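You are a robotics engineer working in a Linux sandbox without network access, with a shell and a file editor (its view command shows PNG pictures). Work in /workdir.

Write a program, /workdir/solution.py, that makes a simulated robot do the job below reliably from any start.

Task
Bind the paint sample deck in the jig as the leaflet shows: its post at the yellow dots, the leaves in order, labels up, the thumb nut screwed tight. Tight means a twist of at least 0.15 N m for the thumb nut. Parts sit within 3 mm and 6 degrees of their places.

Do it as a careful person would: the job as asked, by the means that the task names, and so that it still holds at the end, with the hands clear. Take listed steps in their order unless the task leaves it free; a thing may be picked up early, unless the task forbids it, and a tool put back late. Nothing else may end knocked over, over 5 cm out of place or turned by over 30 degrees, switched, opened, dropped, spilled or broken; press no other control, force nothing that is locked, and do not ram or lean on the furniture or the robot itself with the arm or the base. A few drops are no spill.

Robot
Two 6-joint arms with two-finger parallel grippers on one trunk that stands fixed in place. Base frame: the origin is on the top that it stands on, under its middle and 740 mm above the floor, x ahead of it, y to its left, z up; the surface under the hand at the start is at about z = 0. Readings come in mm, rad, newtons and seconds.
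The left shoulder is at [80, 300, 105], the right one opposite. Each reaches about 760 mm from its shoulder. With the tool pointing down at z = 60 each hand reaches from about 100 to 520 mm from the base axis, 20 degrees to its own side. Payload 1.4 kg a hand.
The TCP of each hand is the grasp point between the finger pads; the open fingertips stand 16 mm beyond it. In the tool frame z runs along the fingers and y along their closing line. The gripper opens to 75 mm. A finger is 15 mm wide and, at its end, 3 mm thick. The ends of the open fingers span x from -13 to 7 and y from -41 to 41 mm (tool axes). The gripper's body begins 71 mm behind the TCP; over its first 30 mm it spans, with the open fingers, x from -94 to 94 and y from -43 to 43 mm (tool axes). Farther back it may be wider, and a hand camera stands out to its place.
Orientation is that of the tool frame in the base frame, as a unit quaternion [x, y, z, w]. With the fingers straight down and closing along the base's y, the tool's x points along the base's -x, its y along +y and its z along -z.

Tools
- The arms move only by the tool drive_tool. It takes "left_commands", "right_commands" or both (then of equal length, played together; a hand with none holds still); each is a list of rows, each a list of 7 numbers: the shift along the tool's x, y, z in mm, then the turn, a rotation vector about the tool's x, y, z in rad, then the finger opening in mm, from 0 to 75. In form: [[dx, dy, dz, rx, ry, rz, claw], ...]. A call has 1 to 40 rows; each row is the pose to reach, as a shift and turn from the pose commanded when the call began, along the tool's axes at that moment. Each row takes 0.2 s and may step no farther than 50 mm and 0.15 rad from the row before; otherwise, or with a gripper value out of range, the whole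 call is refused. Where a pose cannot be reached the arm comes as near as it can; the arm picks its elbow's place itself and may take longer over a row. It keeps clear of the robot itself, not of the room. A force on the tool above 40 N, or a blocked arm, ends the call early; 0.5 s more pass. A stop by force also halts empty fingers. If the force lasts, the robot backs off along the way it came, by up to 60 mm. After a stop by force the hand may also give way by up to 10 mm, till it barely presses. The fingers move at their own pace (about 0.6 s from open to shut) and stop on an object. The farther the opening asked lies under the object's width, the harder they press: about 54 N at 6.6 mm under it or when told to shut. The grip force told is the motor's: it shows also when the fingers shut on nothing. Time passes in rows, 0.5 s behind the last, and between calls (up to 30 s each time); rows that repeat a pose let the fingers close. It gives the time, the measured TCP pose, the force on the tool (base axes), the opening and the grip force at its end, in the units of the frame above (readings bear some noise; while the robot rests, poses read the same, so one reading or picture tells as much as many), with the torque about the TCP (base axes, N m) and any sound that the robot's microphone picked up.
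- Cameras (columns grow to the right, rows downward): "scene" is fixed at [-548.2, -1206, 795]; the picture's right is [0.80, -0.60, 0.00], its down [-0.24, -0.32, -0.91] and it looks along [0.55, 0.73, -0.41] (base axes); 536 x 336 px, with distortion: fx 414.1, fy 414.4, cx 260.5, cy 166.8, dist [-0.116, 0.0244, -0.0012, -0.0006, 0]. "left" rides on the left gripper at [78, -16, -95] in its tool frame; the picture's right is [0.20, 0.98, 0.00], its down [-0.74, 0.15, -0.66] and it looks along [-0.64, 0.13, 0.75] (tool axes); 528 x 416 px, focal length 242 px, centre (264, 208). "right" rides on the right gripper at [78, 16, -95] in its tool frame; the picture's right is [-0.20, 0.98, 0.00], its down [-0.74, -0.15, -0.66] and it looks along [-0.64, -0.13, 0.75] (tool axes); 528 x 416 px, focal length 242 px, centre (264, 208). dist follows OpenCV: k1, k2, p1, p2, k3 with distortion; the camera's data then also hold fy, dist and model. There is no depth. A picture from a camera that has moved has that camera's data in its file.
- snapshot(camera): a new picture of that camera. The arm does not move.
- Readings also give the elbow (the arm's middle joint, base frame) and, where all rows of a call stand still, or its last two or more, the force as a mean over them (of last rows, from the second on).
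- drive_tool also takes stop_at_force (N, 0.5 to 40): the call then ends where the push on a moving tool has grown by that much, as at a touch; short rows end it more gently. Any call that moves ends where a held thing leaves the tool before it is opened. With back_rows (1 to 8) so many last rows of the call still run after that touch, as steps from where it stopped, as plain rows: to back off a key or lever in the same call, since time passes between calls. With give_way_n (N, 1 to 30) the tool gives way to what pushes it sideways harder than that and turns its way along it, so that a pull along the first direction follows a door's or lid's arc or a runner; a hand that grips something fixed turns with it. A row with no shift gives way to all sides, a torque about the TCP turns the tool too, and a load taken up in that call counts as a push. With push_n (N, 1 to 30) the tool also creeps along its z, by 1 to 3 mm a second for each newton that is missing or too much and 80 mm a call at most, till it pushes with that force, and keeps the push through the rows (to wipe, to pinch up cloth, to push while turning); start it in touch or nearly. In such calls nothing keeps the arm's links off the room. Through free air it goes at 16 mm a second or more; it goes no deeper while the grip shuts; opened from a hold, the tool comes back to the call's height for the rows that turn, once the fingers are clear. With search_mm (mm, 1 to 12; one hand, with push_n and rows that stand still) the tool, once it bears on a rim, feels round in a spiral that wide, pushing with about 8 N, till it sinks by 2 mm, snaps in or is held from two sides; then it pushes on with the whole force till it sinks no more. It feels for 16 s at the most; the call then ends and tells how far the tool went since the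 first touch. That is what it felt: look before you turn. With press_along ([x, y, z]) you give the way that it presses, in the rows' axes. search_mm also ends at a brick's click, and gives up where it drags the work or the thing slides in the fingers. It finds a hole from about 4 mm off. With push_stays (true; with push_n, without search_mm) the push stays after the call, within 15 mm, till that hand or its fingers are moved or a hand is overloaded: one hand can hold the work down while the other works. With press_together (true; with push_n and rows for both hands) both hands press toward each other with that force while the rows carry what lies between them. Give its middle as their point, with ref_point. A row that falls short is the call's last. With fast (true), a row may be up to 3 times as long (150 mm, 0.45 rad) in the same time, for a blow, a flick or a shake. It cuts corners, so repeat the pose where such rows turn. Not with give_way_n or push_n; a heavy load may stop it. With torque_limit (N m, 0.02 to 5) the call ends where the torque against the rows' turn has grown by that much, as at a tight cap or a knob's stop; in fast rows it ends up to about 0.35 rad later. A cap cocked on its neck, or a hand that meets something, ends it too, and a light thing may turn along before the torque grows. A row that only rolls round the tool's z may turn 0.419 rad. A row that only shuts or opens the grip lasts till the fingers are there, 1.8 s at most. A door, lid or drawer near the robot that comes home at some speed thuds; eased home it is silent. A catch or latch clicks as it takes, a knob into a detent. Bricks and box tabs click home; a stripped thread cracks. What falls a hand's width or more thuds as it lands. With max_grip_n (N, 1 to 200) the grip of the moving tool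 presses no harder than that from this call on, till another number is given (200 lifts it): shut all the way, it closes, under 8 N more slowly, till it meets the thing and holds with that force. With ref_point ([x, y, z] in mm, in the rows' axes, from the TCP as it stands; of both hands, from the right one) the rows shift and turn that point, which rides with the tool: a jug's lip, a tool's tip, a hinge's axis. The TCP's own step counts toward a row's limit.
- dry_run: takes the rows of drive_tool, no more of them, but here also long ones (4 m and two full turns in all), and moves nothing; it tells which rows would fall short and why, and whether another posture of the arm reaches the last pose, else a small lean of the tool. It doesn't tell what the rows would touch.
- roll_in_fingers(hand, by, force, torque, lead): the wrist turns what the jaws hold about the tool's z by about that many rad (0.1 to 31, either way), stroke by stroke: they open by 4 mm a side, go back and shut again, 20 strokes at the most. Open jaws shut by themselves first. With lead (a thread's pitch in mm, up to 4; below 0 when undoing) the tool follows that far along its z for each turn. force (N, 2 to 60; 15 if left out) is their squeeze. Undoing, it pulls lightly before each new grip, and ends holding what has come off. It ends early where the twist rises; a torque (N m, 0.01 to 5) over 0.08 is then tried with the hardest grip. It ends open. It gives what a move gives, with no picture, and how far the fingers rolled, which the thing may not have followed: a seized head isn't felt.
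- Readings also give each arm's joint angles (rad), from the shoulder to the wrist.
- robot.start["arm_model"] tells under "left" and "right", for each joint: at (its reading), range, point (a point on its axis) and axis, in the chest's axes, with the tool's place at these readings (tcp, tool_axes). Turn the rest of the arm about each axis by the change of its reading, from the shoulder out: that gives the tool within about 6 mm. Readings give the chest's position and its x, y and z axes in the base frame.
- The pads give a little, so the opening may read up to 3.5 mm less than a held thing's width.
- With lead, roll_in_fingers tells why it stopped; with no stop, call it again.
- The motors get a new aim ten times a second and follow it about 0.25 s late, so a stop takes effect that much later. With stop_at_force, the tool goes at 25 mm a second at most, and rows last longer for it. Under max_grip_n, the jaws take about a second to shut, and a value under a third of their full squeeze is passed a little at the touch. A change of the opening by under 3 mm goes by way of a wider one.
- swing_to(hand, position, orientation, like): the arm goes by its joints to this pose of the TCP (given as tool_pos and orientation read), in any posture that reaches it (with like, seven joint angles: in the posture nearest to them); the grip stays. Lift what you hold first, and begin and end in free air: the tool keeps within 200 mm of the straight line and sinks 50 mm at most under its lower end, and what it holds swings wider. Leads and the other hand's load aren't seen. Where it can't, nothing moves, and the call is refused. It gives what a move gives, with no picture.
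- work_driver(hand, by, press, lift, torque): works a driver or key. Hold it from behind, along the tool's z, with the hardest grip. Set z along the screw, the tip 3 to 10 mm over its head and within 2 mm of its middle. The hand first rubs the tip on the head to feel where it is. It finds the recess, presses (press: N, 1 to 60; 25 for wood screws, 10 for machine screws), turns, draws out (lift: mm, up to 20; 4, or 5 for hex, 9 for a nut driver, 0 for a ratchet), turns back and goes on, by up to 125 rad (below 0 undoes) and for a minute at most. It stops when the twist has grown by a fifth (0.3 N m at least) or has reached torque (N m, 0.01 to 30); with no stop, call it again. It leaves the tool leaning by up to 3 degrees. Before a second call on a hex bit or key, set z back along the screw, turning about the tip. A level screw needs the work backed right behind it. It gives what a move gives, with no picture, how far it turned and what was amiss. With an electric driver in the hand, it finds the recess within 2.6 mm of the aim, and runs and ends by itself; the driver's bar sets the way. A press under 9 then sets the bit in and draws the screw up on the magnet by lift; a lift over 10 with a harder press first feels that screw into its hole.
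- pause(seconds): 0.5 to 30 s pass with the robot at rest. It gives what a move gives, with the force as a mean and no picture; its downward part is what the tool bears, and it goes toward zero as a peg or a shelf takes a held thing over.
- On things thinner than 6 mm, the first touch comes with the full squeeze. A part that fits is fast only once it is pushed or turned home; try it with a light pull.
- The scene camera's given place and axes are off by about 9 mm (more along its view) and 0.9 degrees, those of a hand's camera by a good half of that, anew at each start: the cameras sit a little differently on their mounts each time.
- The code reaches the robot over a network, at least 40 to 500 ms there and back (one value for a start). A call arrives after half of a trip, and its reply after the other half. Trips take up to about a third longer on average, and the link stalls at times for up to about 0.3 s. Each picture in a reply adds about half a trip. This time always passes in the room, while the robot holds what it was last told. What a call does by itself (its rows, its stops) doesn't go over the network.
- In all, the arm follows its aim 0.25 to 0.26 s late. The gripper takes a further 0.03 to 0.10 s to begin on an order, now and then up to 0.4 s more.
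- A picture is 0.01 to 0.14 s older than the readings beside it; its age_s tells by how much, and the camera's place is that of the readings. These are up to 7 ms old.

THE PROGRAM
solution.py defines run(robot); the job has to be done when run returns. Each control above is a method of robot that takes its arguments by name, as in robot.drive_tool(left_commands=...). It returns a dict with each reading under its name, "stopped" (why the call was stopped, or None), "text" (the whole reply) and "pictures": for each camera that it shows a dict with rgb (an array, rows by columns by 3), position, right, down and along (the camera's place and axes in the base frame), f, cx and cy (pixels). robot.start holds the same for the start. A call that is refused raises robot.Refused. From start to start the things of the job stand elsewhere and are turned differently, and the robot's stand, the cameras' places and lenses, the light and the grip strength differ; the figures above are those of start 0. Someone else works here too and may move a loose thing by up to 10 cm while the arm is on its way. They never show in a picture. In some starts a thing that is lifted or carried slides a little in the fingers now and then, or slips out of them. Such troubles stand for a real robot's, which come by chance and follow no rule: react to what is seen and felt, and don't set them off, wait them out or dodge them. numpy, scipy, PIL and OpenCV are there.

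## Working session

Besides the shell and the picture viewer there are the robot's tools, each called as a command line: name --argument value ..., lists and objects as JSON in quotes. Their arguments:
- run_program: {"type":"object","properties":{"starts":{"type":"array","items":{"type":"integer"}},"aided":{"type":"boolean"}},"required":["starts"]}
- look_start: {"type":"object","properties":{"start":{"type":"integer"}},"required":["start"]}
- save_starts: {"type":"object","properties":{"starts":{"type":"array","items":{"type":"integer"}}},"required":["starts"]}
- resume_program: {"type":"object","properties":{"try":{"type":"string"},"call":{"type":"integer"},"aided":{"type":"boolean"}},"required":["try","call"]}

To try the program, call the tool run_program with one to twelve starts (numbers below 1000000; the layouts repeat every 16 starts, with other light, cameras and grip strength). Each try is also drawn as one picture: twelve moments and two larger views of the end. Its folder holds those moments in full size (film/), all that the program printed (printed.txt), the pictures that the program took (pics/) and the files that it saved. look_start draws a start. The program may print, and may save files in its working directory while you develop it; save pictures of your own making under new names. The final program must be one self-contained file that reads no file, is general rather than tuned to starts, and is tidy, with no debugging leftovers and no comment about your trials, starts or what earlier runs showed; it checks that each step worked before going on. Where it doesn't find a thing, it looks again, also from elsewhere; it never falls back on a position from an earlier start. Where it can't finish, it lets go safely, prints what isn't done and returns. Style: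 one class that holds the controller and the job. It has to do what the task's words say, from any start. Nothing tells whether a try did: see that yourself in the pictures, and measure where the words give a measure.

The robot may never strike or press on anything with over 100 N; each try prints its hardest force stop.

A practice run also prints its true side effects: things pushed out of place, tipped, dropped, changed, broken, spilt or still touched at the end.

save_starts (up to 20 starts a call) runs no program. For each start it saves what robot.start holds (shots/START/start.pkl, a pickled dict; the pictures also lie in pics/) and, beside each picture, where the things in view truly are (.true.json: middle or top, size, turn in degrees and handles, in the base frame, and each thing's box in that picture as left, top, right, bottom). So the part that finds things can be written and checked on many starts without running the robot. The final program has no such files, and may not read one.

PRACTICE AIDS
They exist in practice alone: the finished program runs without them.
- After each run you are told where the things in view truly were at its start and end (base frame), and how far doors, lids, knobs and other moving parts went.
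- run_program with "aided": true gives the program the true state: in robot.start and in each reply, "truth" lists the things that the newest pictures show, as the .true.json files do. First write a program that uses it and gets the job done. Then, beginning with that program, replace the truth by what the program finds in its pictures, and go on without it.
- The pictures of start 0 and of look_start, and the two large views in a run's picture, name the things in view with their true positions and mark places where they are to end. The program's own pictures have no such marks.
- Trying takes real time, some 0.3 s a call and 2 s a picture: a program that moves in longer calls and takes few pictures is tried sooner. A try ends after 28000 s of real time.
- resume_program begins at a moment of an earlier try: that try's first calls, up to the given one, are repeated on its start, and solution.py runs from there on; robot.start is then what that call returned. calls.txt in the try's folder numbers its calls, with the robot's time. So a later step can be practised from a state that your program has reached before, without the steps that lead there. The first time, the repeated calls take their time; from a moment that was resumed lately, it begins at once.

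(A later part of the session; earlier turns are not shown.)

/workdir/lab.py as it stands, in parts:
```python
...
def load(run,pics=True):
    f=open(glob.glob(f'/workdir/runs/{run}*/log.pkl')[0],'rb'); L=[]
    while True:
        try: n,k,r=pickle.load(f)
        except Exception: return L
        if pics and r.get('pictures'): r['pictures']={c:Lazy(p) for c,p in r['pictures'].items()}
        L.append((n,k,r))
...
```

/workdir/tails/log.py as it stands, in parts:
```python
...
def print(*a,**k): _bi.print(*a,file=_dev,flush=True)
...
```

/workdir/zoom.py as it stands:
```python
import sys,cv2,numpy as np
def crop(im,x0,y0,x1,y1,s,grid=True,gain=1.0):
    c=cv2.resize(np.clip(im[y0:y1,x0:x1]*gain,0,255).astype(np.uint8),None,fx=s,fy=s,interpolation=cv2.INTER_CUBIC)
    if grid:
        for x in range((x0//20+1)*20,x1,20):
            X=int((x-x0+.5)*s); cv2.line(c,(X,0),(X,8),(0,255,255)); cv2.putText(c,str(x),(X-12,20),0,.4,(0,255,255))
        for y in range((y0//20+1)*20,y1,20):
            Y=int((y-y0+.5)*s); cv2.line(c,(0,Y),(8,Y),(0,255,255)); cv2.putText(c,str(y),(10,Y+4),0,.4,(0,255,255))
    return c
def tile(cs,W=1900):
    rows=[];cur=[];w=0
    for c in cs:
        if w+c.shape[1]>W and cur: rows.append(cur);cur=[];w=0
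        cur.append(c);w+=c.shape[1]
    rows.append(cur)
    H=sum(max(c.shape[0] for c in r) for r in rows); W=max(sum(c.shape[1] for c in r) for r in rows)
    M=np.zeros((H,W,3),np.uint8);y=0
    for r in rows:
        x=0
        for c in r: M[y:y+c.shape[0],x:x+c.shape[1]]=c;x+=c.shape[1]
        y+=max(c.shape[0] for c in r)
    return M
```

```bash
cd /workdir && grep -l roll_in_fingers runs/*/calls.txt; cat t42.py t43.py t44.py; cat runs/034*/dev.txt | head -90
```

```text
runs/017_start5/calls.txt
from lab import *
L=load(sys.argv[1],False)
for c in range(int(sys.argv[2]),int(sys.argv[3])+1):
    tr=L[c][2].get('truth')
    if tr:
        tr=tr['things'] if isinstance(tr,dict) else tr
        print(c,' | '.join('%s %s %s'%(t['name'][:6],[int(x) for x in t['centre']],int(t['yaw'])) for t in tr if t['name'][:3] in ('bin','bac','fro','thu','pur','red','bla')))
from lab import *
# last calls of tightening
for run in sys.argv[2:]:
    L=load(run,False); print('==',run)
    for c in range(len(L)-int(sys.argv[1]),len(L)):
        n,k,r=L[c]; tr=r.get('truth')
        if not tr: continue
        tr=tr['things'] if isinstance(tr,dict) else tr; d={t['name'][:3]:t for t in tr}
        nm='right' if 'right_commands' in k else 'left'; rows=k.get(nm+'_commands',[])
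        if n!='drive_tool': continue
        T=DeckBinder.read_pose(r,nm)
        print(c,len(rows),'w%d'%r[nm+'_width'],'h%d'%(heading_of(T)/DEG%360-180),'M',r[nm+'_wrist_torque'][2],'S' if r['stopped'] else '',' | '.join('%s %s %s'%(x,' '.join(str(int(v)) for v in d[x]['centre']),int(d[x]['yaw'])) for x in ('bac','pur','fro','thu') if x in d), [int(v) for v in d['fro']['size']] if 'fro' in d else '')
from lab import *
# t44.py x0 y0 x1 y1 s run:call ...: raw crops
x0,y0,x1,y1,s=map(float,sys.argv[1:6]); ims=[]; Ls={}
for a in sys.argv[6:]:
    if ':' in a: run,a=a.split(':')
    if run not in Ls: Ls={run:load(run)}
    n,k,r=Ls[run][int(a)]; im=show(r['pictures'][k['camera']]['rgb'],s)[int(y0*s):int(y1*s),int(x0*s):int(x1*s)].copy()
    cv2.putText(im,f'{run[-3:]}:{a}',(5,18),0,.6,(0,255,255),2); ims.append(im)
n=2 if ims[0].shape[1]>500 else 3
while len(ims)%n: ims.append(0*ims[0])
cv2.imwrite('v/a.png',np.vstack([np.hstack(ims[i:i+n]) for i in range(0,len(ims),n)]))
CYCLE 6 -1 -60 0
  tighten left 110.0 -110.0 0
      gap 0.8 lift 0.8
        wind 22 0.0 M 0.02 z 76.7 bac 331 50 45 -91 | fro 330 49 52 -90 | thu 388 49 63 -1
      gap -0.6 lift 1.4
        wind 12 6 M 0.1 z 77.0 bac 331 50 45 -91 | fro 330 50 52 -90 | thu 388 49 63 -11
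      width 24.1 twist -0.05 idle []
        wind -68 6 M 0.11 z 78.8 bac 331 50 46 -91 | fro 330 50 52 -90 | thu 388 49 63 -89
        wind 22 0.0 M -0.08 z 72.9 bac 331 50 45 -91 | fro 330 50 52 -90 | thu 388 49 63 -88
      gap -0.1 lift 1.0
        wind 12 6 M 0.12 z 76.2 bac 331 50 46 -91 | fro 330 50 52 -90 | thu 388 50 63 -93
      width 23.2 twist 0.04 idle [0.08]
        wind -68 6 M 0.22 z 78.4 bac 331 50 46 -91 | fro 330 50 53 -89 | thu 388 50 63 -169
        wind 22 0.0 M -0.03 z 72.4 bac 331 51 46 -90 | fro 330 51 53 -88 | thu 388 52 64 -159
      gap -0.9 lift 2.0
        wind 12 6 M 0.24 z 74.9 bac 330 51 48 -91 | fro 330 51 54 -89 | thu 388 51 64 -157
      width 24.9 twist 0.16 idle [0.03]
  #27 STOP drive_tool stopped in row 11 (left hand): the torque grew by the amount asked; the commanded pose is now the measured one
        wind -68 6 M -0.03 z 76.2 bac 330 51 47 -91 | fro 330 50 53 -89 | thu 387 51 64 162
        wind 22 0.0 M -0.09 z 74.9 bac 329 52 48 -90 | fro 329 52 55 -88 | thu 386 54 65 169
      gap 1.0 lift 1.8
        wind 12 6 M 0.34 z 78.4 bac 330 51 49 -91 | fro 329 51 56 -89 | thu 387 52 67 168
      width 25.1 twist 0.25 idle [0.09]
        wind 110 0.0 M -0.06 z 80.0 bac 329 52 48 -90 | fro 329 52 56 -87 | thu 386 55 66 169
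      final lift 7.2
  HOME
   after bac 329 52 47 -90 | fro 329 52 55 -87 | thu 386 54 66 169
  tighten left 110.0 -110.0 0
      gap 0.1 lift 3.8
        wind 22 0.0 M 0.06 z 78.4 bac 329 52 47 -90 | fro 329 52 55 -87 | thu 386 54 66 169
      gap -0.4 lift 3.2
        wind 12 6 M 0.46 z 78.7 bac 330 51 48 -91 | fro 329 51 56 -88 | thu 387 52 66 168
      width 24.9 twist 0.31 idle []
        wind 110 0.0 M -0.06 z 79.7 bac 330 52 47 -91 | fro 329 51 55 -88 | thu 387 53 66 169
      final lift 5.7
  HOME
   after bac 330 52 47 -91 | fro 329 51 55 -88 | thu 387 53 66 168
  tighten left 110.0 -110.0 0
      gap -0.7 lift 5.9
        wind 22 0.0 M 0.04 z 79.7 bac 330 52 47 -91 | fro 329 51 55 -88 | thu 387 53 66 168
      gap -0.9 lift 3.4
        wind 12 6 M 0.56 z 76.8 bac 330 51 47 -91 | fro 329 51 55 -88 | thu 387 52 66 168
      width 25.1 twist 0.41 idle []
        wind 110 0.0 M -0.07 z 80.5 bac 330 51 47 -91 | fro 329 51 55 -88 | thu 387 53 66 168
      final lift 5.9
  HOME
   after bac 330 52 47 -91 | fro 329 51 55 -88 | thu 387 53 66 169
  tighten left 110.0 -110.0 0
      gap -0.0 lift 5.4
        wind 22 0.0 M 0.06 z 79.6 bac 330 52 47 -91 | fro 329 51 55 -88 | thu 387 53 66 169
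      gap -0.6 lift 3.2
        wind 12 6 M 0.54 z 78.9 bac 330 51 48 -91 | fro 329 51 56 -88 | thu 387 52 66 168
      width 24.9 twist 0.39 idle []
        wind 110 0.0 M -0.07 z 80.1 bac 329 52 47 -91 | fro 329 51 55 -88 | thu 386 53 66 168
      final lift 5.6
  HOME
   after bac 330 52 47 -91 | fro 329 51 55 -88 | thu 387 53 66 169
RESULT 6 -1 -60 bac 330 52 47 -91 | fro 329 51 55 -88 | thu 387 53 66 169
   undone bac 332 50 50 -90 | fro 332 49 58 -87 | thu 390 50 65 169
CYCLE 10 -1 -60 105
  tighten left 110.0 -110.0 0
      gap 0.5 lift 7.5
        wind 22 0.0 M 0.02 z 78.7 bac 332 50 50 -90 | fro 331 49 57 -87 | thu 390 50 65 169
      gap 1.2 lift 4.7
        wind 12 10 M 0.53 z 78.1 bac 332 50 50 -91 | fro 331 49 58 -88 | thu 390 49 65 168
      width 24.5 twist 0.38 idle []
        wind 110 0.0 M -0.06 z 80.0 bac 331 51 48 -91 | fro 330 51 56 -88 | thu 388 52 66 168
      final lift 5.9
  HOME
   after bac 331 52 47 -90 | fro 330 52 55 -87 | thu 388 53 66 169
  tighten left 110.0 -110.0 0
      gap 0.7 lift 7.5
        wind 22 0.0 M 0.05 z 79.6 bac 331 52 47 -90 | fro 330 52 55 -87 | thu 388 53 66 169
      gap 0.3 lift 6.4
        wind 12 10 M 0.66 z 77.1 bac 331 51 47 -91 | fro 330 51 55 -88 | thu 388 52 66 168
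      width 25.1 twist 0.51 idle []
        wind 110 0.0 M -0.06 z 80.6 bac 331 51 47 -91 | fro 330 51 55 -88 | thu 388 53 66 169
      final lift 5.3
  HOME
   after bac 330 52 47 -91 | fro 330 51 55 -88 | thu 387 53 66 169
  tighten left 110.0 -110.0 0
      gap 2.6 lift 5.1
        wind 100 10 M 0.23 z 76.4 bac 331 51 49 -91 | fro 330 50 57 -88 | thu 388 51 66 169
      width 23.9 twist 0.08 idle []
  #148 STOP drive_tool stopped in row 4 (left hand): the torque grew by the amount asked; the commanded pose is now the measured one
        wind -110 10 M -0.21 z 76.0 bac 331 50 49 -91 | fro 331 50 57 -88 | thu 389 50 65 168
        wind 110 0.0 M -0.08 z 78.9 bac 331 52 47 -91 | fro 330 52 55 -88 | thu 388 53 66 169
      gap 2.2 lift 5.9
        wind 100 10 M 0.26 z 77.3 bac 331 51 49 -91 | fro 331 51 57 -88 | thu 389 51 66 168
      width 23.9 twist 0.19 idle [0.08]
```

```bash
cd /workdir && ls runs/032_start378 runs/034*/ ; tail -40 runs/032_start378/dev.txt; cat lab.py
```

```text
runs/032_start378:
calls.txt
dev.txt
film
film.png
log.pkl
pics
printed.txt
solution.py

runs/034_start378/:
calls.txt
dev.txt
film
film.png
log.pkl
pics
printed.txt
solution.py
    315 lifted 41/87/92 147/72/94 - [-121.8  -89.5  -30.7] [0.2 0.4] [264.0, -40.0, 33.0] -114.0
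  grip [ 0.1  0.3 -1.  -0.  -0.1  0.1] 23.9 in hand [ 0.4  0.1 -0.6  0.5  0.6 -0.2] 0.88
    317 aside 41/92/90 274/75/95 30/80/100 [-0.5 -1.4 22.4] [-0.6 -0.5] [386.0, 48.0, 94.0] -68.0
    319 over 41/92/85 269/77/97 11/72/100 [-1.1 -1.7  4.7] [-0.6  0.5] [385.0, 48.0, 77.0] -68.0
    322 aim 41/90/82 269/76/98 - [-1.8 -2.1  6.2] [-0.7  0.5] [385.0, 48.0, 78.0] -67.0
        miss [0.2 0.1]
    324 sunk 42/95/86 268/77/96 - [-3.  -4.2  0.1] [-1.3  1.2] [384.0, 46.0, 72.0] -67.0
  FELT [ 0.01  0.51 -0.46]
    326 up 41/95/75 268/76/95 - [-3.5 -4.9  3.1] [-1.4  1. ] [383.0, 46.0, 75.0] -63.0
    330 aim 41/90/78 269/78/97 14/85/100 [ 0.6 -0.2  4.8] [-1.1  0.3] [387.0, 50.0, 76.0] -64.0
        miss [ 0.1 -0.2]
    332 sunk 41/95/79 268/75/97 - [ 0.2 -1.3 -1.5] [-1.3  1. ] [387.0, 50.0, 69.0] -64.0
    336 done 68/92/89 129/84/88 - [-0.6  0.2  7.5] [ 0.3 -0.8] [387.0, 50.0, 69.0] -172.0
  tighten left 110.0 -110.0 0
    339 above 68/98/90 285/82/94 - [ 0.7 -0.3  6. ] [ 0.2 -1.2] [387.0, 50.0, 69.0] -172.0
    341 stroke 68/92/92 267/85/92 - [ 0.6 -0.5  5.9] [-0.2 -1.1] [387.0, 50.0, 69.0] -172.0
      width 23.6 twist 0.0 idle []
    349 stroke 68/98/88 269/86/92 - [ 0.8 -0.8  5.7] [-0.3 -0.8] [387.0, 49.0, 68.0] -33.0
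      width 24.1 twist 0.0 idle [0.06]
    357 stroke 68/98/92 268/85/92 - [ 0.3 -0.8  5. ] [-0.5 -0.6] [387.0, 49.0, 68.0] 103.0
      width 24.1 twist 0.0 idle [0.06]
    367 stroke 69/98/92 269/84/92 - [ 0.6 -1.1  4.7] [-0.6 -0.4] [387.0, 49.0, 67.0] -122.0
      width 24.3 twist 0.0 idle [0.03]
    375 stroke 68/97/89 267/83/92 - [ 0.4 -0.8  4. ] [-0.9 -0.3] [387.0, 49.0, 66.0] 16.0
      width 24.5 twist 0.0 idle [0.06]
    383 stroke 69/94/92 267/82/92 - [ 0.3 -0.6  3.3] [-0.8 -0.2] [387.0, 50.0, 66.0] 155.0
      width 24.5 twist 0.04 idle [0.06]
    392 stroke 69/94/94 268/84/92 - [ 1.1 -0.7  2.6] [-0.8 -0.2] [387.0, 49.0, 65.0] -64.0
      width 24.7 twist 0.02 idle [0.04]
    402 stroke 69/95/96 266/86/92 - [ 0.7 -0.7  2. ] [-0.7 -0.3] [387.0, 49.0, 65.0] 77.0
      width 24.7 twist 0.03 idle [0.02]
    411 stroke 69/92/95 261/86/93 - [ 1.  -0.9  1.5] [-0.7 -0.3] [387.0, 49.0, 64.0] -142.0
      width 24.3 twist 0.06 idle [0.04]
    421 stroke 69/91/99 260/83/92 - [ 1.2 -0.9  1. ] [-0.7 -0.4] [388.0, 49.0, 63.0] -1.0
      width 23.2 twist -0.0 idle [0.05]
    430 stroke 68/82/95 260/81/83 - [0.5 1.9 2.3] [-0.9 -0.4] [387.0, 52.0, 64.0] 173.0
      width 23.2 twist 0.27 idle [0.03]
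    436 tight 68/82/99 284/82/83 - [0.6 2.6 2.3] [-1.2 -0.4] [387.0, 53.0, 65.0] 178.0
The deck is bound and the thumb nut is tight.
END call 437 t 632 cpu 40
import pickle,glob,json,sys,time
open('/tmp/all.py','w').write(''.join(open(_f).read() for _f in sorted(glob.glob('/workdir/src/*.py')))); exec(compile(open('/tmp/all.py').read(),'/tmp/all.py','exec'))
from zoom import crop,tile
np.set_printoptions(precision=2,suppress=True,linewidth=200)
class Lazy(dict):
    def __getitem__(s,k):
        v=dict.__getitem__(s,k); return cv2.imdecode(np.frombuffer(v,np.uint8),1) if k=='rgb' else v
def load(run,pics=True):
    f=open(glob.glob(f'/workdir/runs/{run}*/log.pkl')[0],'rb'); L=[]
    while True:
        try: n,k,r=pickle.load(f)
        except Exception: return L
        if pics and r.get('pictures'): r['pictures']={c:Lazy(p) for c,p in r['pictures'].items()}
        L.append((n,k,r))
def binder(L): return DeckBinder(SimpleNamespace(start=L[0][2]))
def show(rgb,s=1,gamma=.8): return cv2.resize((255*(np.asarray(rgb)[::-1,::-1,::-1]/255)**gamma).astype(np.uint8),None,fx=s,fy=s,interpolation=cv2.INTER_CUBIC)
def overlay(v,items,s=2,gamma=.8,box=None):
    im=cv2.resize((255*(v.rgb[...,::-1]/255)**gamma).astype(np.uint8),None,fx=s,fy=s,interpolation=cv2.INTER_CUBIC)
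    for it in items:
        sh,T=it[:2]
        if len(it)>2 and it[2] is not None: i,good=it[2].index,it[2].good
        else: i=visible_edges(v,sh,T); good=np.ones(len(i))*2
        for u,g in zip(project(v,carry(T,sh.point[i])),good): cv2.circle(im,tuple(((u+.5)*s*16-8).astype(int)),12,[(0,0,255),(0,255,0),(255,255,0)][int(g)],-1,cv2.LINE_AA,4)
    im=im[::-1,::-1]
    if box is not None: im=im[max(0,int(box[1]*s)):int(box[3]*s),max(0,int(box[0]*s)):int(box[2]*s)]
    return im.copy()
def first(f):
    r=pickle.load(open(f+'/log.pkl','rb'))[2]
    for p in r['pictures'].values(): p['rgb']=cv2.imdecode(np.frombuffer(p['rgb'],np.uint8),1)
    return r
NAMES={'binding jig':'jig','black washer':'washer'}
def truth_of(L):
    T={}
    for n,k,r in L:
        tr=r.get('truth') or []
        for t in (tr['things'] if isinstance(tr,dict) else tr): T[NAMES.get(t['name'],t['name'].replace(' sample',''))]=t
    return T
def true_pose(t,name):
    x,y,z=t['centre']; h=(t['yaw']+90)*DEG
    if name=='jig': return flat(x,y,0,h)
    return flat(x,y,{'back cover':z-16.5,'thumb nut':z+6.5}.get(name,z+1),h)
class Replay:
    class Refused(Exception): pass
    class End(BaseException): pass
    def __init__(s,L,stop=10**9): s.L=L; s.start=L[0][2]; s.n=0; s.stop=stop; s.last={}; s.truth={}; s.t=0
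    def __getattr__(s,name):
        def call(**k):
            if s.n+1>=len(s.L) or s.n>=s.stop: raise s.End()
            s.n+=1; n,kw,r=s.L[s.n]
            if n!=name: print('DIVERGED at',s.n,n,name); raise s.End()
            s.t=r.get('time_s',s.t); tr=r.get('truth') or []; s.truth.update({t['name']:t for t in (tr['things'] if isinstance(tr,dict) else tr)}); s.last={**s.last,**r}; return r
        return call
def replay(run,stop=10**9,quiet=True,src=None):
    """re-runs the try's own program on its log up to call stop; gives the binder and the log"""
    import io,contextlib,os
    L=load(run); code=open(src or glob.glob(f'/workdir/runs/{run}*/solution.py')[0]).read(); g={'__name__':'sol'}; exec(compile(code.replace("open('dev.txt','w')","__import__('sys').stdout" if not quiet else "open('/dev/null','w')"),'sol','exec'),g); R=Replay(L,stop); g['Logger']=lambda r:r; box=[]
    init=g['DeckBinder'].__init__
    def grab(s,r): box.append(s); init(s,r)
    g['DeckBinder'].__init__=grab
    if 'restore' in g:
        rs=g['restore']
        def grab2(*a): box.append(rs(*a)); return box[-1]
        g['restore']=grab2
    with contextlib.redirect_stdout(io.StringIO() if quiet else sys.stdout):
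        try: g['run'](R)
        except (Replay.End,SystemExit): pass
    return box[0],L

def freeze(b):
    d=dict(b.__dict__); d.pop('robot'); d.pop('readings',None); keep=[(a,a.view) for a in b.arms]; sh=[(t,t.shape,t.probes) for t in b.things]
    for a in b.arms: a.view=None
    for t in b.things: t.shape=None
    s=pickle.dumps(d)
    for a,v in keep: a.view=v
    for t,x,p in sh: t.shape=x
    return s
def thaw(s):
    b=DeckBinder.__new__(DeckBinder); b.__dict__.update(pickle.loads(s))
    for t,(n,shape,probes) in zip(b.things,THINGS):
        t.shape=shape
        if t is not b.jig: t.probes=probes
    b.jig.shape=jig_shape(min(9,len(b.stack))); return b
_cache={}
def states(run):
    """binder states just before each snapshot of a run (cached), and its log"""
    import os,io,contextlib
    if run in _cache: return _cache[run]
    L=load(run); f='/tmp/st_%s.pkl'%run
    if not os.path.exists(f):
        S={}; box=[]
        class Rec(Replay):
            def __getattr__(s,name):
                c=Replay.__getattr__(s,name)
                def call(**k):
                    if name=='snapshot': S[s.n+1]=freeze(box[0]); __import__('gc').collect()
                    return c(**k)
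                return call
        code=open(glob.glob(f'/workdir/runs/{run}*/solution.py')[0]).read(); g={'__name__':'sol'}; exec(compile(code.replace("open('dev.txt','w')","open('/dev/null','w')"),'sol','exec'),g); R=Rec(L,int(os.environ.get('STOP',10**9))); g['Logger']=lambda r:r
        init=g['DeckBinder'].__init__
        def grab(s,r): box.append(s); init(s,r)
        g['DeckBinder'].__init__=grab
        if 'restore' in g:
            rs=g['restore']
            def grab2(*a): box.append(rs(*a)); return box[-1]
            g['restore']=grab2
        try: g['run'](R)
        except (Replay.End,SystemExit): pass
        pickle.dump(S,open(f,'wb'))
    _cache[run]=pickle.load(open(f,'rb')),L
    return _cache[run]
def at(run,c):
    """binder before picture c, the arm, the view and the truth so far"""
    S,L=states(run); b=thaw(S[c]); arm=b.arms[L[c][1]['camera']=='right']; return b,arm,b.picture(arm,L[c][2]),truth_of(L[:c+1])
def surveys():
    """(run, call, binder, view, truth) for all cached survey pictures"""
    for run,L,tr in pickle.load(open('/tmp/survey.pkl','rb')):
        for n,k,r in L:
            if r.get('pictures'): r['pictures']={c:Lazy(p) for c,p in r['pictures'].items()}
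        b=binder(L)
        for a in b.arms: b.picture(a,L[0][2])
        for c,(n,k,r) in enumerate(L):
            if 'left_tool_pos' in r: b.take_readings(r)
            if n=='snapshot':
                st=b.state.copy(),b.spread.copy(); yield run,c,b,b.picture(b.arms[k['camera']=='right'],r),tr
                b.state,b.spread=st
                for t in b.things: t.base=None
```

```bash
cd /workdir && cat runs/017_start5/dev.txt | head -60; timeout 100 python3 - <<'E'
from lab import *
L=load('017_start5',False)
for c,(n,k,r) in enumerate(L):
    if n=='roll_in_fingers': print(c,k); print(r['text'][:600]); print()
L=load('034_start378',False)
for c in (5,30,40):
  print(L[c][0], json.dumps(L[c][2].get('truth'))[:2500])
E
```

```text
washer call 0 t 443 cpu 0
  dry right hand would fall short: row 2 (row 2: the arm would meet the robot's body; short by 6.0 mm and 0.0 rad; no clear posture reaches the last pose from here; it does with the tool turned by [-0.262, -0.052, -0.035] rad about the base axes)
  plan right 75 10 [ 199.63 -177.23   16.81] 3
  grip [0.9 0.5 0.5 0.1 0.3 0.3] 20.2 in hand [ 0.3 -0.1 -0.2 -0.4  0.2  0.3] 0.89
    12 aside 35/94/83 112/84/98 30/96/100 [ -0.8 -62.1  23.6] [-0.  -0.3 26.9]
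    14 over 35/88/93 109/83/99 20/85/100 [-0.2 -0.  11.8] [-0.4 -0.  32.2]
    18 aim 34/88/88 109/85/98 - [-0.  -0.3  5.9] [-0.9  0.4 32.4]
        miss [-0.3 -0.6]
    20 sunk 34/88/53 102/84/96 - [-0.7 -1.2 -7.9] [-1.8  1.8 32.5]
    low [-0.6 -0.8  4. ] [5.3, 6.7, 4.2]
    24 done 50/88/87 106/80/96 22/77/100 [ -0.6  -0.5 -10.6] [ 0.2  0.3 32.3]
    jig [282.3  50.6  -0.1] -0.2 [57.29 -0.63 65.69]
thumb nut call 24 t 482 cpu 2
  plan right -28 10 [ 192.71 -273.11   10.63] 16
Trying again: the thumb nut isn't where it was. 29
  plan right 74 10 [ 189.45 -272.02   17.24] 4
Trying again: the thumb nut isn't where it was. 34
  plan right 78 10 [ 220.76 -214.43   19.26] 6
  grip [0.3 0.2 0.4 0.1 0.6 0.3] 24.6 in hand [ 1.   0.2  1.4 -0.6  0.3  0.2] 0.95
  stage [258.69 -41.4   19.45] -127.57924437583567
  dry left hand would fall short: row 1, 2 (row 1: the arm would meet the other arm; short by 150.0 mm and 0.384 rad; no clear posture reaches the last pose from here)
  plan left 53 0 [256.91 -38.25  13.73] 0
  grip [ 0.1  0.1 -2.3  0.3 -0.  -0.1] 23.0 in hand [-2.  -0.6  0.4  0.2 -1.  -0.1] 0.74
    64 aside 43/62/50 140/88/85 30/76/100 [-0.8  2.  24. ] [ -0.3   0.2 -61.4]
    66 over 45/73/57 142/92/92 - [-1.6  2.8  8.8] [  0.1   0.8 -61.5]
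    71 aim 43/65/43 138/90/86 - [-0.3  0.2  5.2] [ -0.2   0.5 -61.4]
        miss [-0.6  0.5]
    73 aim 43/69/47 138/89/81 - [ 0.2 -0.1  3.4] [ -0.3   0.4 -61.5]
        miss [-0.1  0.2]
    75 sunk 43/65/46 132/89/77 - [-1.6  1.1 -1.9] [  0.    2.  -61.5]
  #76 STOP roll_in_fingers the grip shut on nothing
time_s: 610.8
 610.8 [338.5, 35.2, 77.8] [-0.02, -0.02, 0.02]
  #78 STOP roll_in_fingers the jaws are shut, and hold nothing
time_s: 614.2
 614.2 [338.5, 34.7, 78.1] [0.04, -0.02, -0.02]
  #80 STOP roll_in_fingers the jaws are shut, and hold nothing
time_s: 617.6
 617.6 [338.5, 35.0, 78.5] [-0.03, 0.07, 0.01]
76 {'hand': 'left', 'by': 6.0, 'force': 15, 'lead': 1.0, 'torque': 0.25}
time_s: 610.8
left_tool_pos: [338.5, 35.2, 77.8]
left_orientation: [0.983, 0.18, 0.019, -0.01]
left_wrist_force: [0.1, -0.9, 0.8]
left_mean force: [0.09, -0.67, 1.43]
left_wrist_torque: [-0.02, -0.02, 0.02]
left_width: 11.8
left_gripper_force: 12.0
left_joint angles: [0.887, 0.377, 0.0, 1.571, 1.194, 1.613, -1.894]
left_elbow: [133.9, 208.8, 351.0]
right_tool_pos: [249.4, -298.1, 127.1]
right_orientation: [-0.027, 1.0, 0.0, -0.014]
right_wrist_force: [1.1, -0.1, 0.6]
right_mean force: [1.08, 0.38, 0.12]
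right_wrist_torque: [0.06, -0.01, 0.0]
right_width: 41.6
right_gripper_force: 0.1
right_joi

78 {'hand': 'left', 'by': 31, 'force': 15, 'lead': 1.0, 'torque': 0.25}
time_s: 614.2
left_tool_pos: [338.5, 34.7, 78.1]
left_orientation: [0.983, 0.18, 0.019, -0.009]
left_wrist_force: [0.2, -0.9, 1.6]
left_mean force: [0.03, -0.81, 1.42]
left_wrist_torque: [0.04, -0.02, -0.02]
left_width: 11.2
left_gripper_force: 21.9
left_joint angles: [0.887, 0.375, 0.0, 1.571, 1.192, 1.611, -1.894]
left_elbow: [133.9, 208.8, 351.0]
right_tool_pos: [249.4, -298.1, 127.1]
right_orientation: [-0.027, 1.0, 0.0, -0.014]
right_wrist_force: [0.9, 0.2, -0.2]
right_mean force: [1.16, 0.39, -0.09]
right_wrist_torque: [0.01, -0.03, -0.02]
right_width: 41.6
right_gripper_force: 0.1
right

80 {'hand': 'left', 'by': 31, 'force': 15, 'lead': 1.0, 'torque': 0.25}
time_s: 617.6
left_tool_pos: [338.5, 35.0, 78.5]
left_orientation: [0.983, 0.18, 0.019, -0.009]
left_wrist_force: [0.7, 0.0, 3.7]
left_mean force: [0.53, -1.64, 1.92]
left_wrist_torque: [-0.03, 0.07, 0.01]
left_width: 9.6
left_gripper_force: 8.3
left_joint angles: [0.887, 0.375, 0.0, 1.571, 1.194, 1.613, -1.894]
left_elbow: [134.2, 210.0, 351.0]
right_tool_pos: [249.4, -298.2, 127.2]
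right_orientation: [-0.027, 1.0, 0.0, -0.014]
right_wrist_force: [0.5, 0.0, -0.5]
right_mean force: [0.94, 0.27, -0.15]
right_wrist_torque: [0.03, -0.08, -0.04]
right_width: 41.6
right_gripper_force: 0.0
right_joi

drive_tool [{"name": "binding jig", "centre": [330.0, 50.0, 31.0], "size": [90.0, 190.0, 61.0], "yaw": -90.0, "tilt": 0, "foot_top_z": [0.0, 61.0]}, {"name": "back cover", "centre": [331.0, 50.0, 45.0], "size": [46.0, 150.0, 39.0], "yaw": -91.0, "tilt": 0, "foot_top_z": [26.0, 65.0]}, {"name": "purple sample leaf", "centre": [330.0, 50.0, 31.0], "size": [46.0, 150.0, 3.0], "yaw": -91.0, "tilt": 0, "foot_top_z": [30.0, 33.0]}, {"name": "blue sample leaf", "centre": [330.0, 50.0, 34.0], "size": [46.0, 150.0, 3.0], "yaw": -91.0, "tilt": 0, "foot_top_z": [33.0, 36.0]}, {"name": "teal sample leaf", "centre": [331.0, 50.0, 37.0], "size": [46.0, 150.0, 3.0], "yaw": -91.0, "tilt": 0, "foot_top_z": [36.0, 39.0]}, {"name": "green sample leaf", "centre": [330.0, 50.0, 40.0], "size": [46.0, 150.0, 3.0], "yaw": -91.0, "tilt": 0, "foot_top_z": [39.0, 42.0]}, {"name": "yellow sample leaf", "centre": [330.0, 49.0, 43.0], "size": [46.0, 150.0, 3.0], "yaw": -91.0, "tilt": 0, "foot_top_z": [42.0, 45.0]}, {"name": "orange sample leaf", "centre": [330.0, 49.0, 46.0], "size": [46.0, 150.0, 3.0], "yaw": -91.0, "tilt": 0, "foot_top_z": [45.0, 48.0]}, {"name": "red sample leaf", "centre": [330.0, 49.0, 49.0], "size": [46.0, 150.0, 3.0], "yaw": -90.0, "tilt": 0, "foot_top_z": [48.0, 51.0]}, {"name": "front cover", "centre": [330.0, 49.0, 52.0], "size": [46.0, 150.0, 3.0], "yaw": -90.0, "tilt": 0, "foot_top_z": [51.0, 54.0]}, {"name": "black washer", "centre": [387.0, 49.0, 55.0], "size": [22.0, 21.0, 3.0], "yaw": 154.0, "tilt": 0, "foot_top_z": [54.0, 57.0]}, {"name": "thumb nut", "centre":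 [388.0, 49.0, 63.0], "size": [26.0, 26.0, 13.0], "yaw": -1.0, "tilt": 0, "foot_top_z": [57.0, 70.0]}, {"name": "sample deck leaflet", "centre": [570.0, 129.0, 133.0], "size": [420.0, 193.0, 265.0], "yaw": -94.0, "tilt": 0, "foot_top_z": [0.0, 265.0]}, {"name": "cover board", "centre": [384.0, -213.0, 12.0], "size": [340.0, 170.0, 24.0], "yaw": 180.0, "tilt": 0, "foot_top_z": [0.0, 24.0]}, {"name": "blue printed t-shirt", "centre": [415.0, -437.0, 37.0], "corners": [[312.0, -391.0, 6.0], [405.0, -541.0, 11.0], [529.0, -462.0, 9.0], [443.0, -355.0, 15.0]], "top_z": 117.0, "own_corners": [[335.0, -445.0, 6.0], [408.0, -429.0, 5.0], [461.0, -537.0, 5.0], [359.0, -367.0, 5.0]], "lies_open": 0.2, "neck": [507.0, -461.0, 6.0]}, {"name": "shirt tub", "centre": [420.0, -450.0, 45.0], "size": [215.0, 275.0, 90.0], "yaw": -90.0, "tilt": 0, "foot_top_z": [0.0, 90.0]}]
drive_tool [{"name": "binding jig", "centre": [330.0, 50.0, 31.0], "size": [90.0, 190.0, 61.0], "yaw": -90.0, "tilt": 0, "foot_top_z": [0.0, 61.0]}, {"name": "back cover", "centre": [330.0, 52.0, 47.0], "size": [46.0, 150.0, 39.0], "yaw": -90.0, "tilt": 6, "foot_top_z": [25.0, 69.0]}, {"name": "purple sample leaf", "centre": [330.0, 50.0, 33.0], "size": [46.0, 150.0, 3.0], "yaw": -90.0, "tilt": 6, "foot_top_z": [29.0, 37.0]}, {"name": "blue sample leaf", "centre": [330.0, 50.0, 36.0], "size": [46.0, 150.0, 3.0], "yaw": -90.0, "tilt": 6, "foot_top_z": [32.0, 40.0]}, {"name": "teal sample leaf", "centre": [330.0, 50.0, 39.0], "size": [46.0, 150.0, 3.0], "yaw": -90.0, "tilt": 5, "foot_top_z": [35.0, 43.0]}, {"name": "green sample leaf", "centre": [330.0, 50.0, 42.0], "size": [46.0, 150.0, 3.0], "yaw": -90.0, "tilt": 5, "foot_top_z": [38.0, 46.0]}, {"name": "yellow sample leaf", "centre": [330.0, 51.0, 45.0], "size": [46.0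, 150.0, 3.0], "yaw": -90.0, "tilt": 5, "foot_top_z": [41.0, 49.0]}, {"name": "orange sample leaf", "centre": [330.0, 51.0, 48.0], "size": [46.0, 150.0, 3.0], "yaw": -90.0, "tilt": 5, "foot_top_z": [44.0, 52.0]}, {"name": "red sample leaf", "centre": [330.0, 51.0, 51.0], "size": [46.0, 150.0, 3.0], "yaw": -88.0, "tilt": 6, "foot_top_z": [47.0, 55.0]}, {"name": "front cover", "centre": [329.0, 52.0, 54.0], "size": [46.0, 150.0, 3.0], "yaw": -88.0, "tilt": 6, "foot_top_z": [50.0, 58.0]}, {"name": "black washer", "centre": [388.0, 52.0, 57.0], "size": [22.0, 21.0, 3.0], "yaw": 162.0, "tilt": 6, "foot_top_z": [54.0, 60.0]}, {"name": "thumb nut", "centre": [387.0, 53.0, 65.0], "size": [26.0, 26.0, 13.0], "yaw": 164.0, "tilt": 5, "foot_top_z": [57.0, 73.0]}, {"name": "sample deck leaflet", "centre": [570.0, 129.0, 133.0], "size": [420.0, 193.0, 265.0], "yaw": -94.0, "tilt": 0, "foot_top_z": [0.0, 265.0]}, {"name": "cover board", "centre": [384.0, -213.0, 12.0], "size": [340.0, 170.0, 24.0], "yaw": 180.0, "tilt": 0, "foot_top_z": [0.0, 24.0]}, {"name": "blue printed t-shirt", "centre": [415.0, -437.0, 37.0], "corners": [[312.0, -391.0, 6.0], [405.0, -541.0, 11.0], [529.0, -462.0, 9.0], [443.0, -355.0, 15.0]], "top_z": 117.0, "own_corners": [[335.0, -445.0, 6.0], [408.0, -429.0, 5.0], [461.0, -537.0, 5.0], [359.0, -367.0, 5.0]], "lies_open": 0.2, "neck": [507.0, -461.0, 6.0]}, {"name": "shirt tub", "centre": [420.0, -450.0, 45.0], "size": [215.0, 275.0, 90.0], "yaw": -90.0, "tilt": 0, "foot_top_z": [0.0, 90.0]}]
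drive_tool [{"name": "binding jig", "centre": [330.0, 50.0, 31.0], "size": [90.0, 190.0, 61.0], "yaw": -90.0, "tilt": 0, "foot_top_z": [0.0, 61.0]}, {"name": "back cover", "centre": [329.0, 52.0, 47.0], "size": [46.0, 150.0, 39.0], "yaw": -90.0, "tilt": 7, "foot_top_z": [25.0, 70.0]}, {"name": "purple sample leaf", "centre": [329.0, 50.0, 34.0], "size": [46.0, 150.0, 3.0], "yaw": -90.0, "tilt": 7, "foot_top_z": [29.0, 38.0]}, {"name": "blue sample leaf", "centre": [329.0, 50.0, 37.0], "size": [46.0, 150.0, 3.0], "yaw": -90.0, "tilt": 7, "foot_top_z": [32.0, 41.0]}, {"name": "teal sample leaf", "centre": [330.0, 50.0, 40.0], "size": [46.0, 150.0, 3.0], "yaw": -90.0, "tilt": 7, "foot_top_z": [35.0, 44.0]}, {"name": "green sample leaf", "centre": [329.0, 50.0, 43.0], "size": [46.0, 150.0, 3.0], "yaw": -90.0, "tilt": 7, "foot_top_z": [38.0, 47.0]}, {"name": "yellow sample leaf", "centre": [329.0, 51.0, 46.0], "size": [46.0, 150.0, 3.0], "yaw": -90.0, "tilt": 7, "foot_top_z": [41.0, 50.0]}, {"name": "orange sample leaf", "centre": [329.0, 51.0, 49.0], "size": [46.0, 150.0, 3.0], "yaw": -90.0, "tilt": 7, "foot_top_z": [44.0, 53.0]}, {"name": "red sample leaf", "centre": [329.0, 51.0, 52.0], "size": [46.0, 150.0, 3.0], "yaw": -89.0, "tilt": 7, "foot_top_z": [47.0, 56.0]}, {"name": "front cover", "centre": [329.0, 52.0, 55.0], "size": [46.0, 150.0, 3.0], "yaw": -87.0, "tilt": 7, "foot_top_z": [50.0, 60.0]}, {"name": "black washer", "centre": [387.0, 52.0, 58.0], "size": [22.0, 21.0, 3.0], "yaw": 162.0, "tilt": 7, "foot_top_z": [55.0, 62.0]}, {"name": "thumb nut", "centre": [386.0, 54.0, 66.0], "size": [26.0, 26.0, 13.0], "yaw": 169.0, "tilt": 7, "foot_top_z": [58.0, 75.0]}, {"name": "sample deck leaflet", "centre": [570.0, 129.0, 133.0], "size": [420.0, 193.0, 265.0], "yaw": -94.0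, "tilt": 0, "foot_top_z": [0.0, 265.0]}, {"name": "cover board", "centre": [384.0, -213.0, 12.0], "size": [340.0, 170.0, 24.0], "yaw": 180.0, "tilt": 0, "foot_top_z": [0.0, 24.0]}, {"name": "blue printed t-shirt", "centre": [415.0, -437.0, 37.0], "corners": [[312.0, -391.0, 6.0], [405.0, -541.0, 11.0], [529.0, -462.0, 9.0], [443.0, -355.0, 15.0]], "top_z": 117.0, "own_corners": [[335.0, -445.0, 6.0], [408.0, -429.0, 5.0], [461.0, -537.0, 5.0], [359.0, -367.0, 5.0]], "lies_open": 0.2, "neck": [507.0, -461.0, 6.0]}, {"name": "shirt tub", "centre": [420.0, -450.0, 45.0], "size": [215.0, 275.0, 90.0], "yaw": -90.0, "tilt": 0, "foot_top_z": [0.0, 90.0]}]
```

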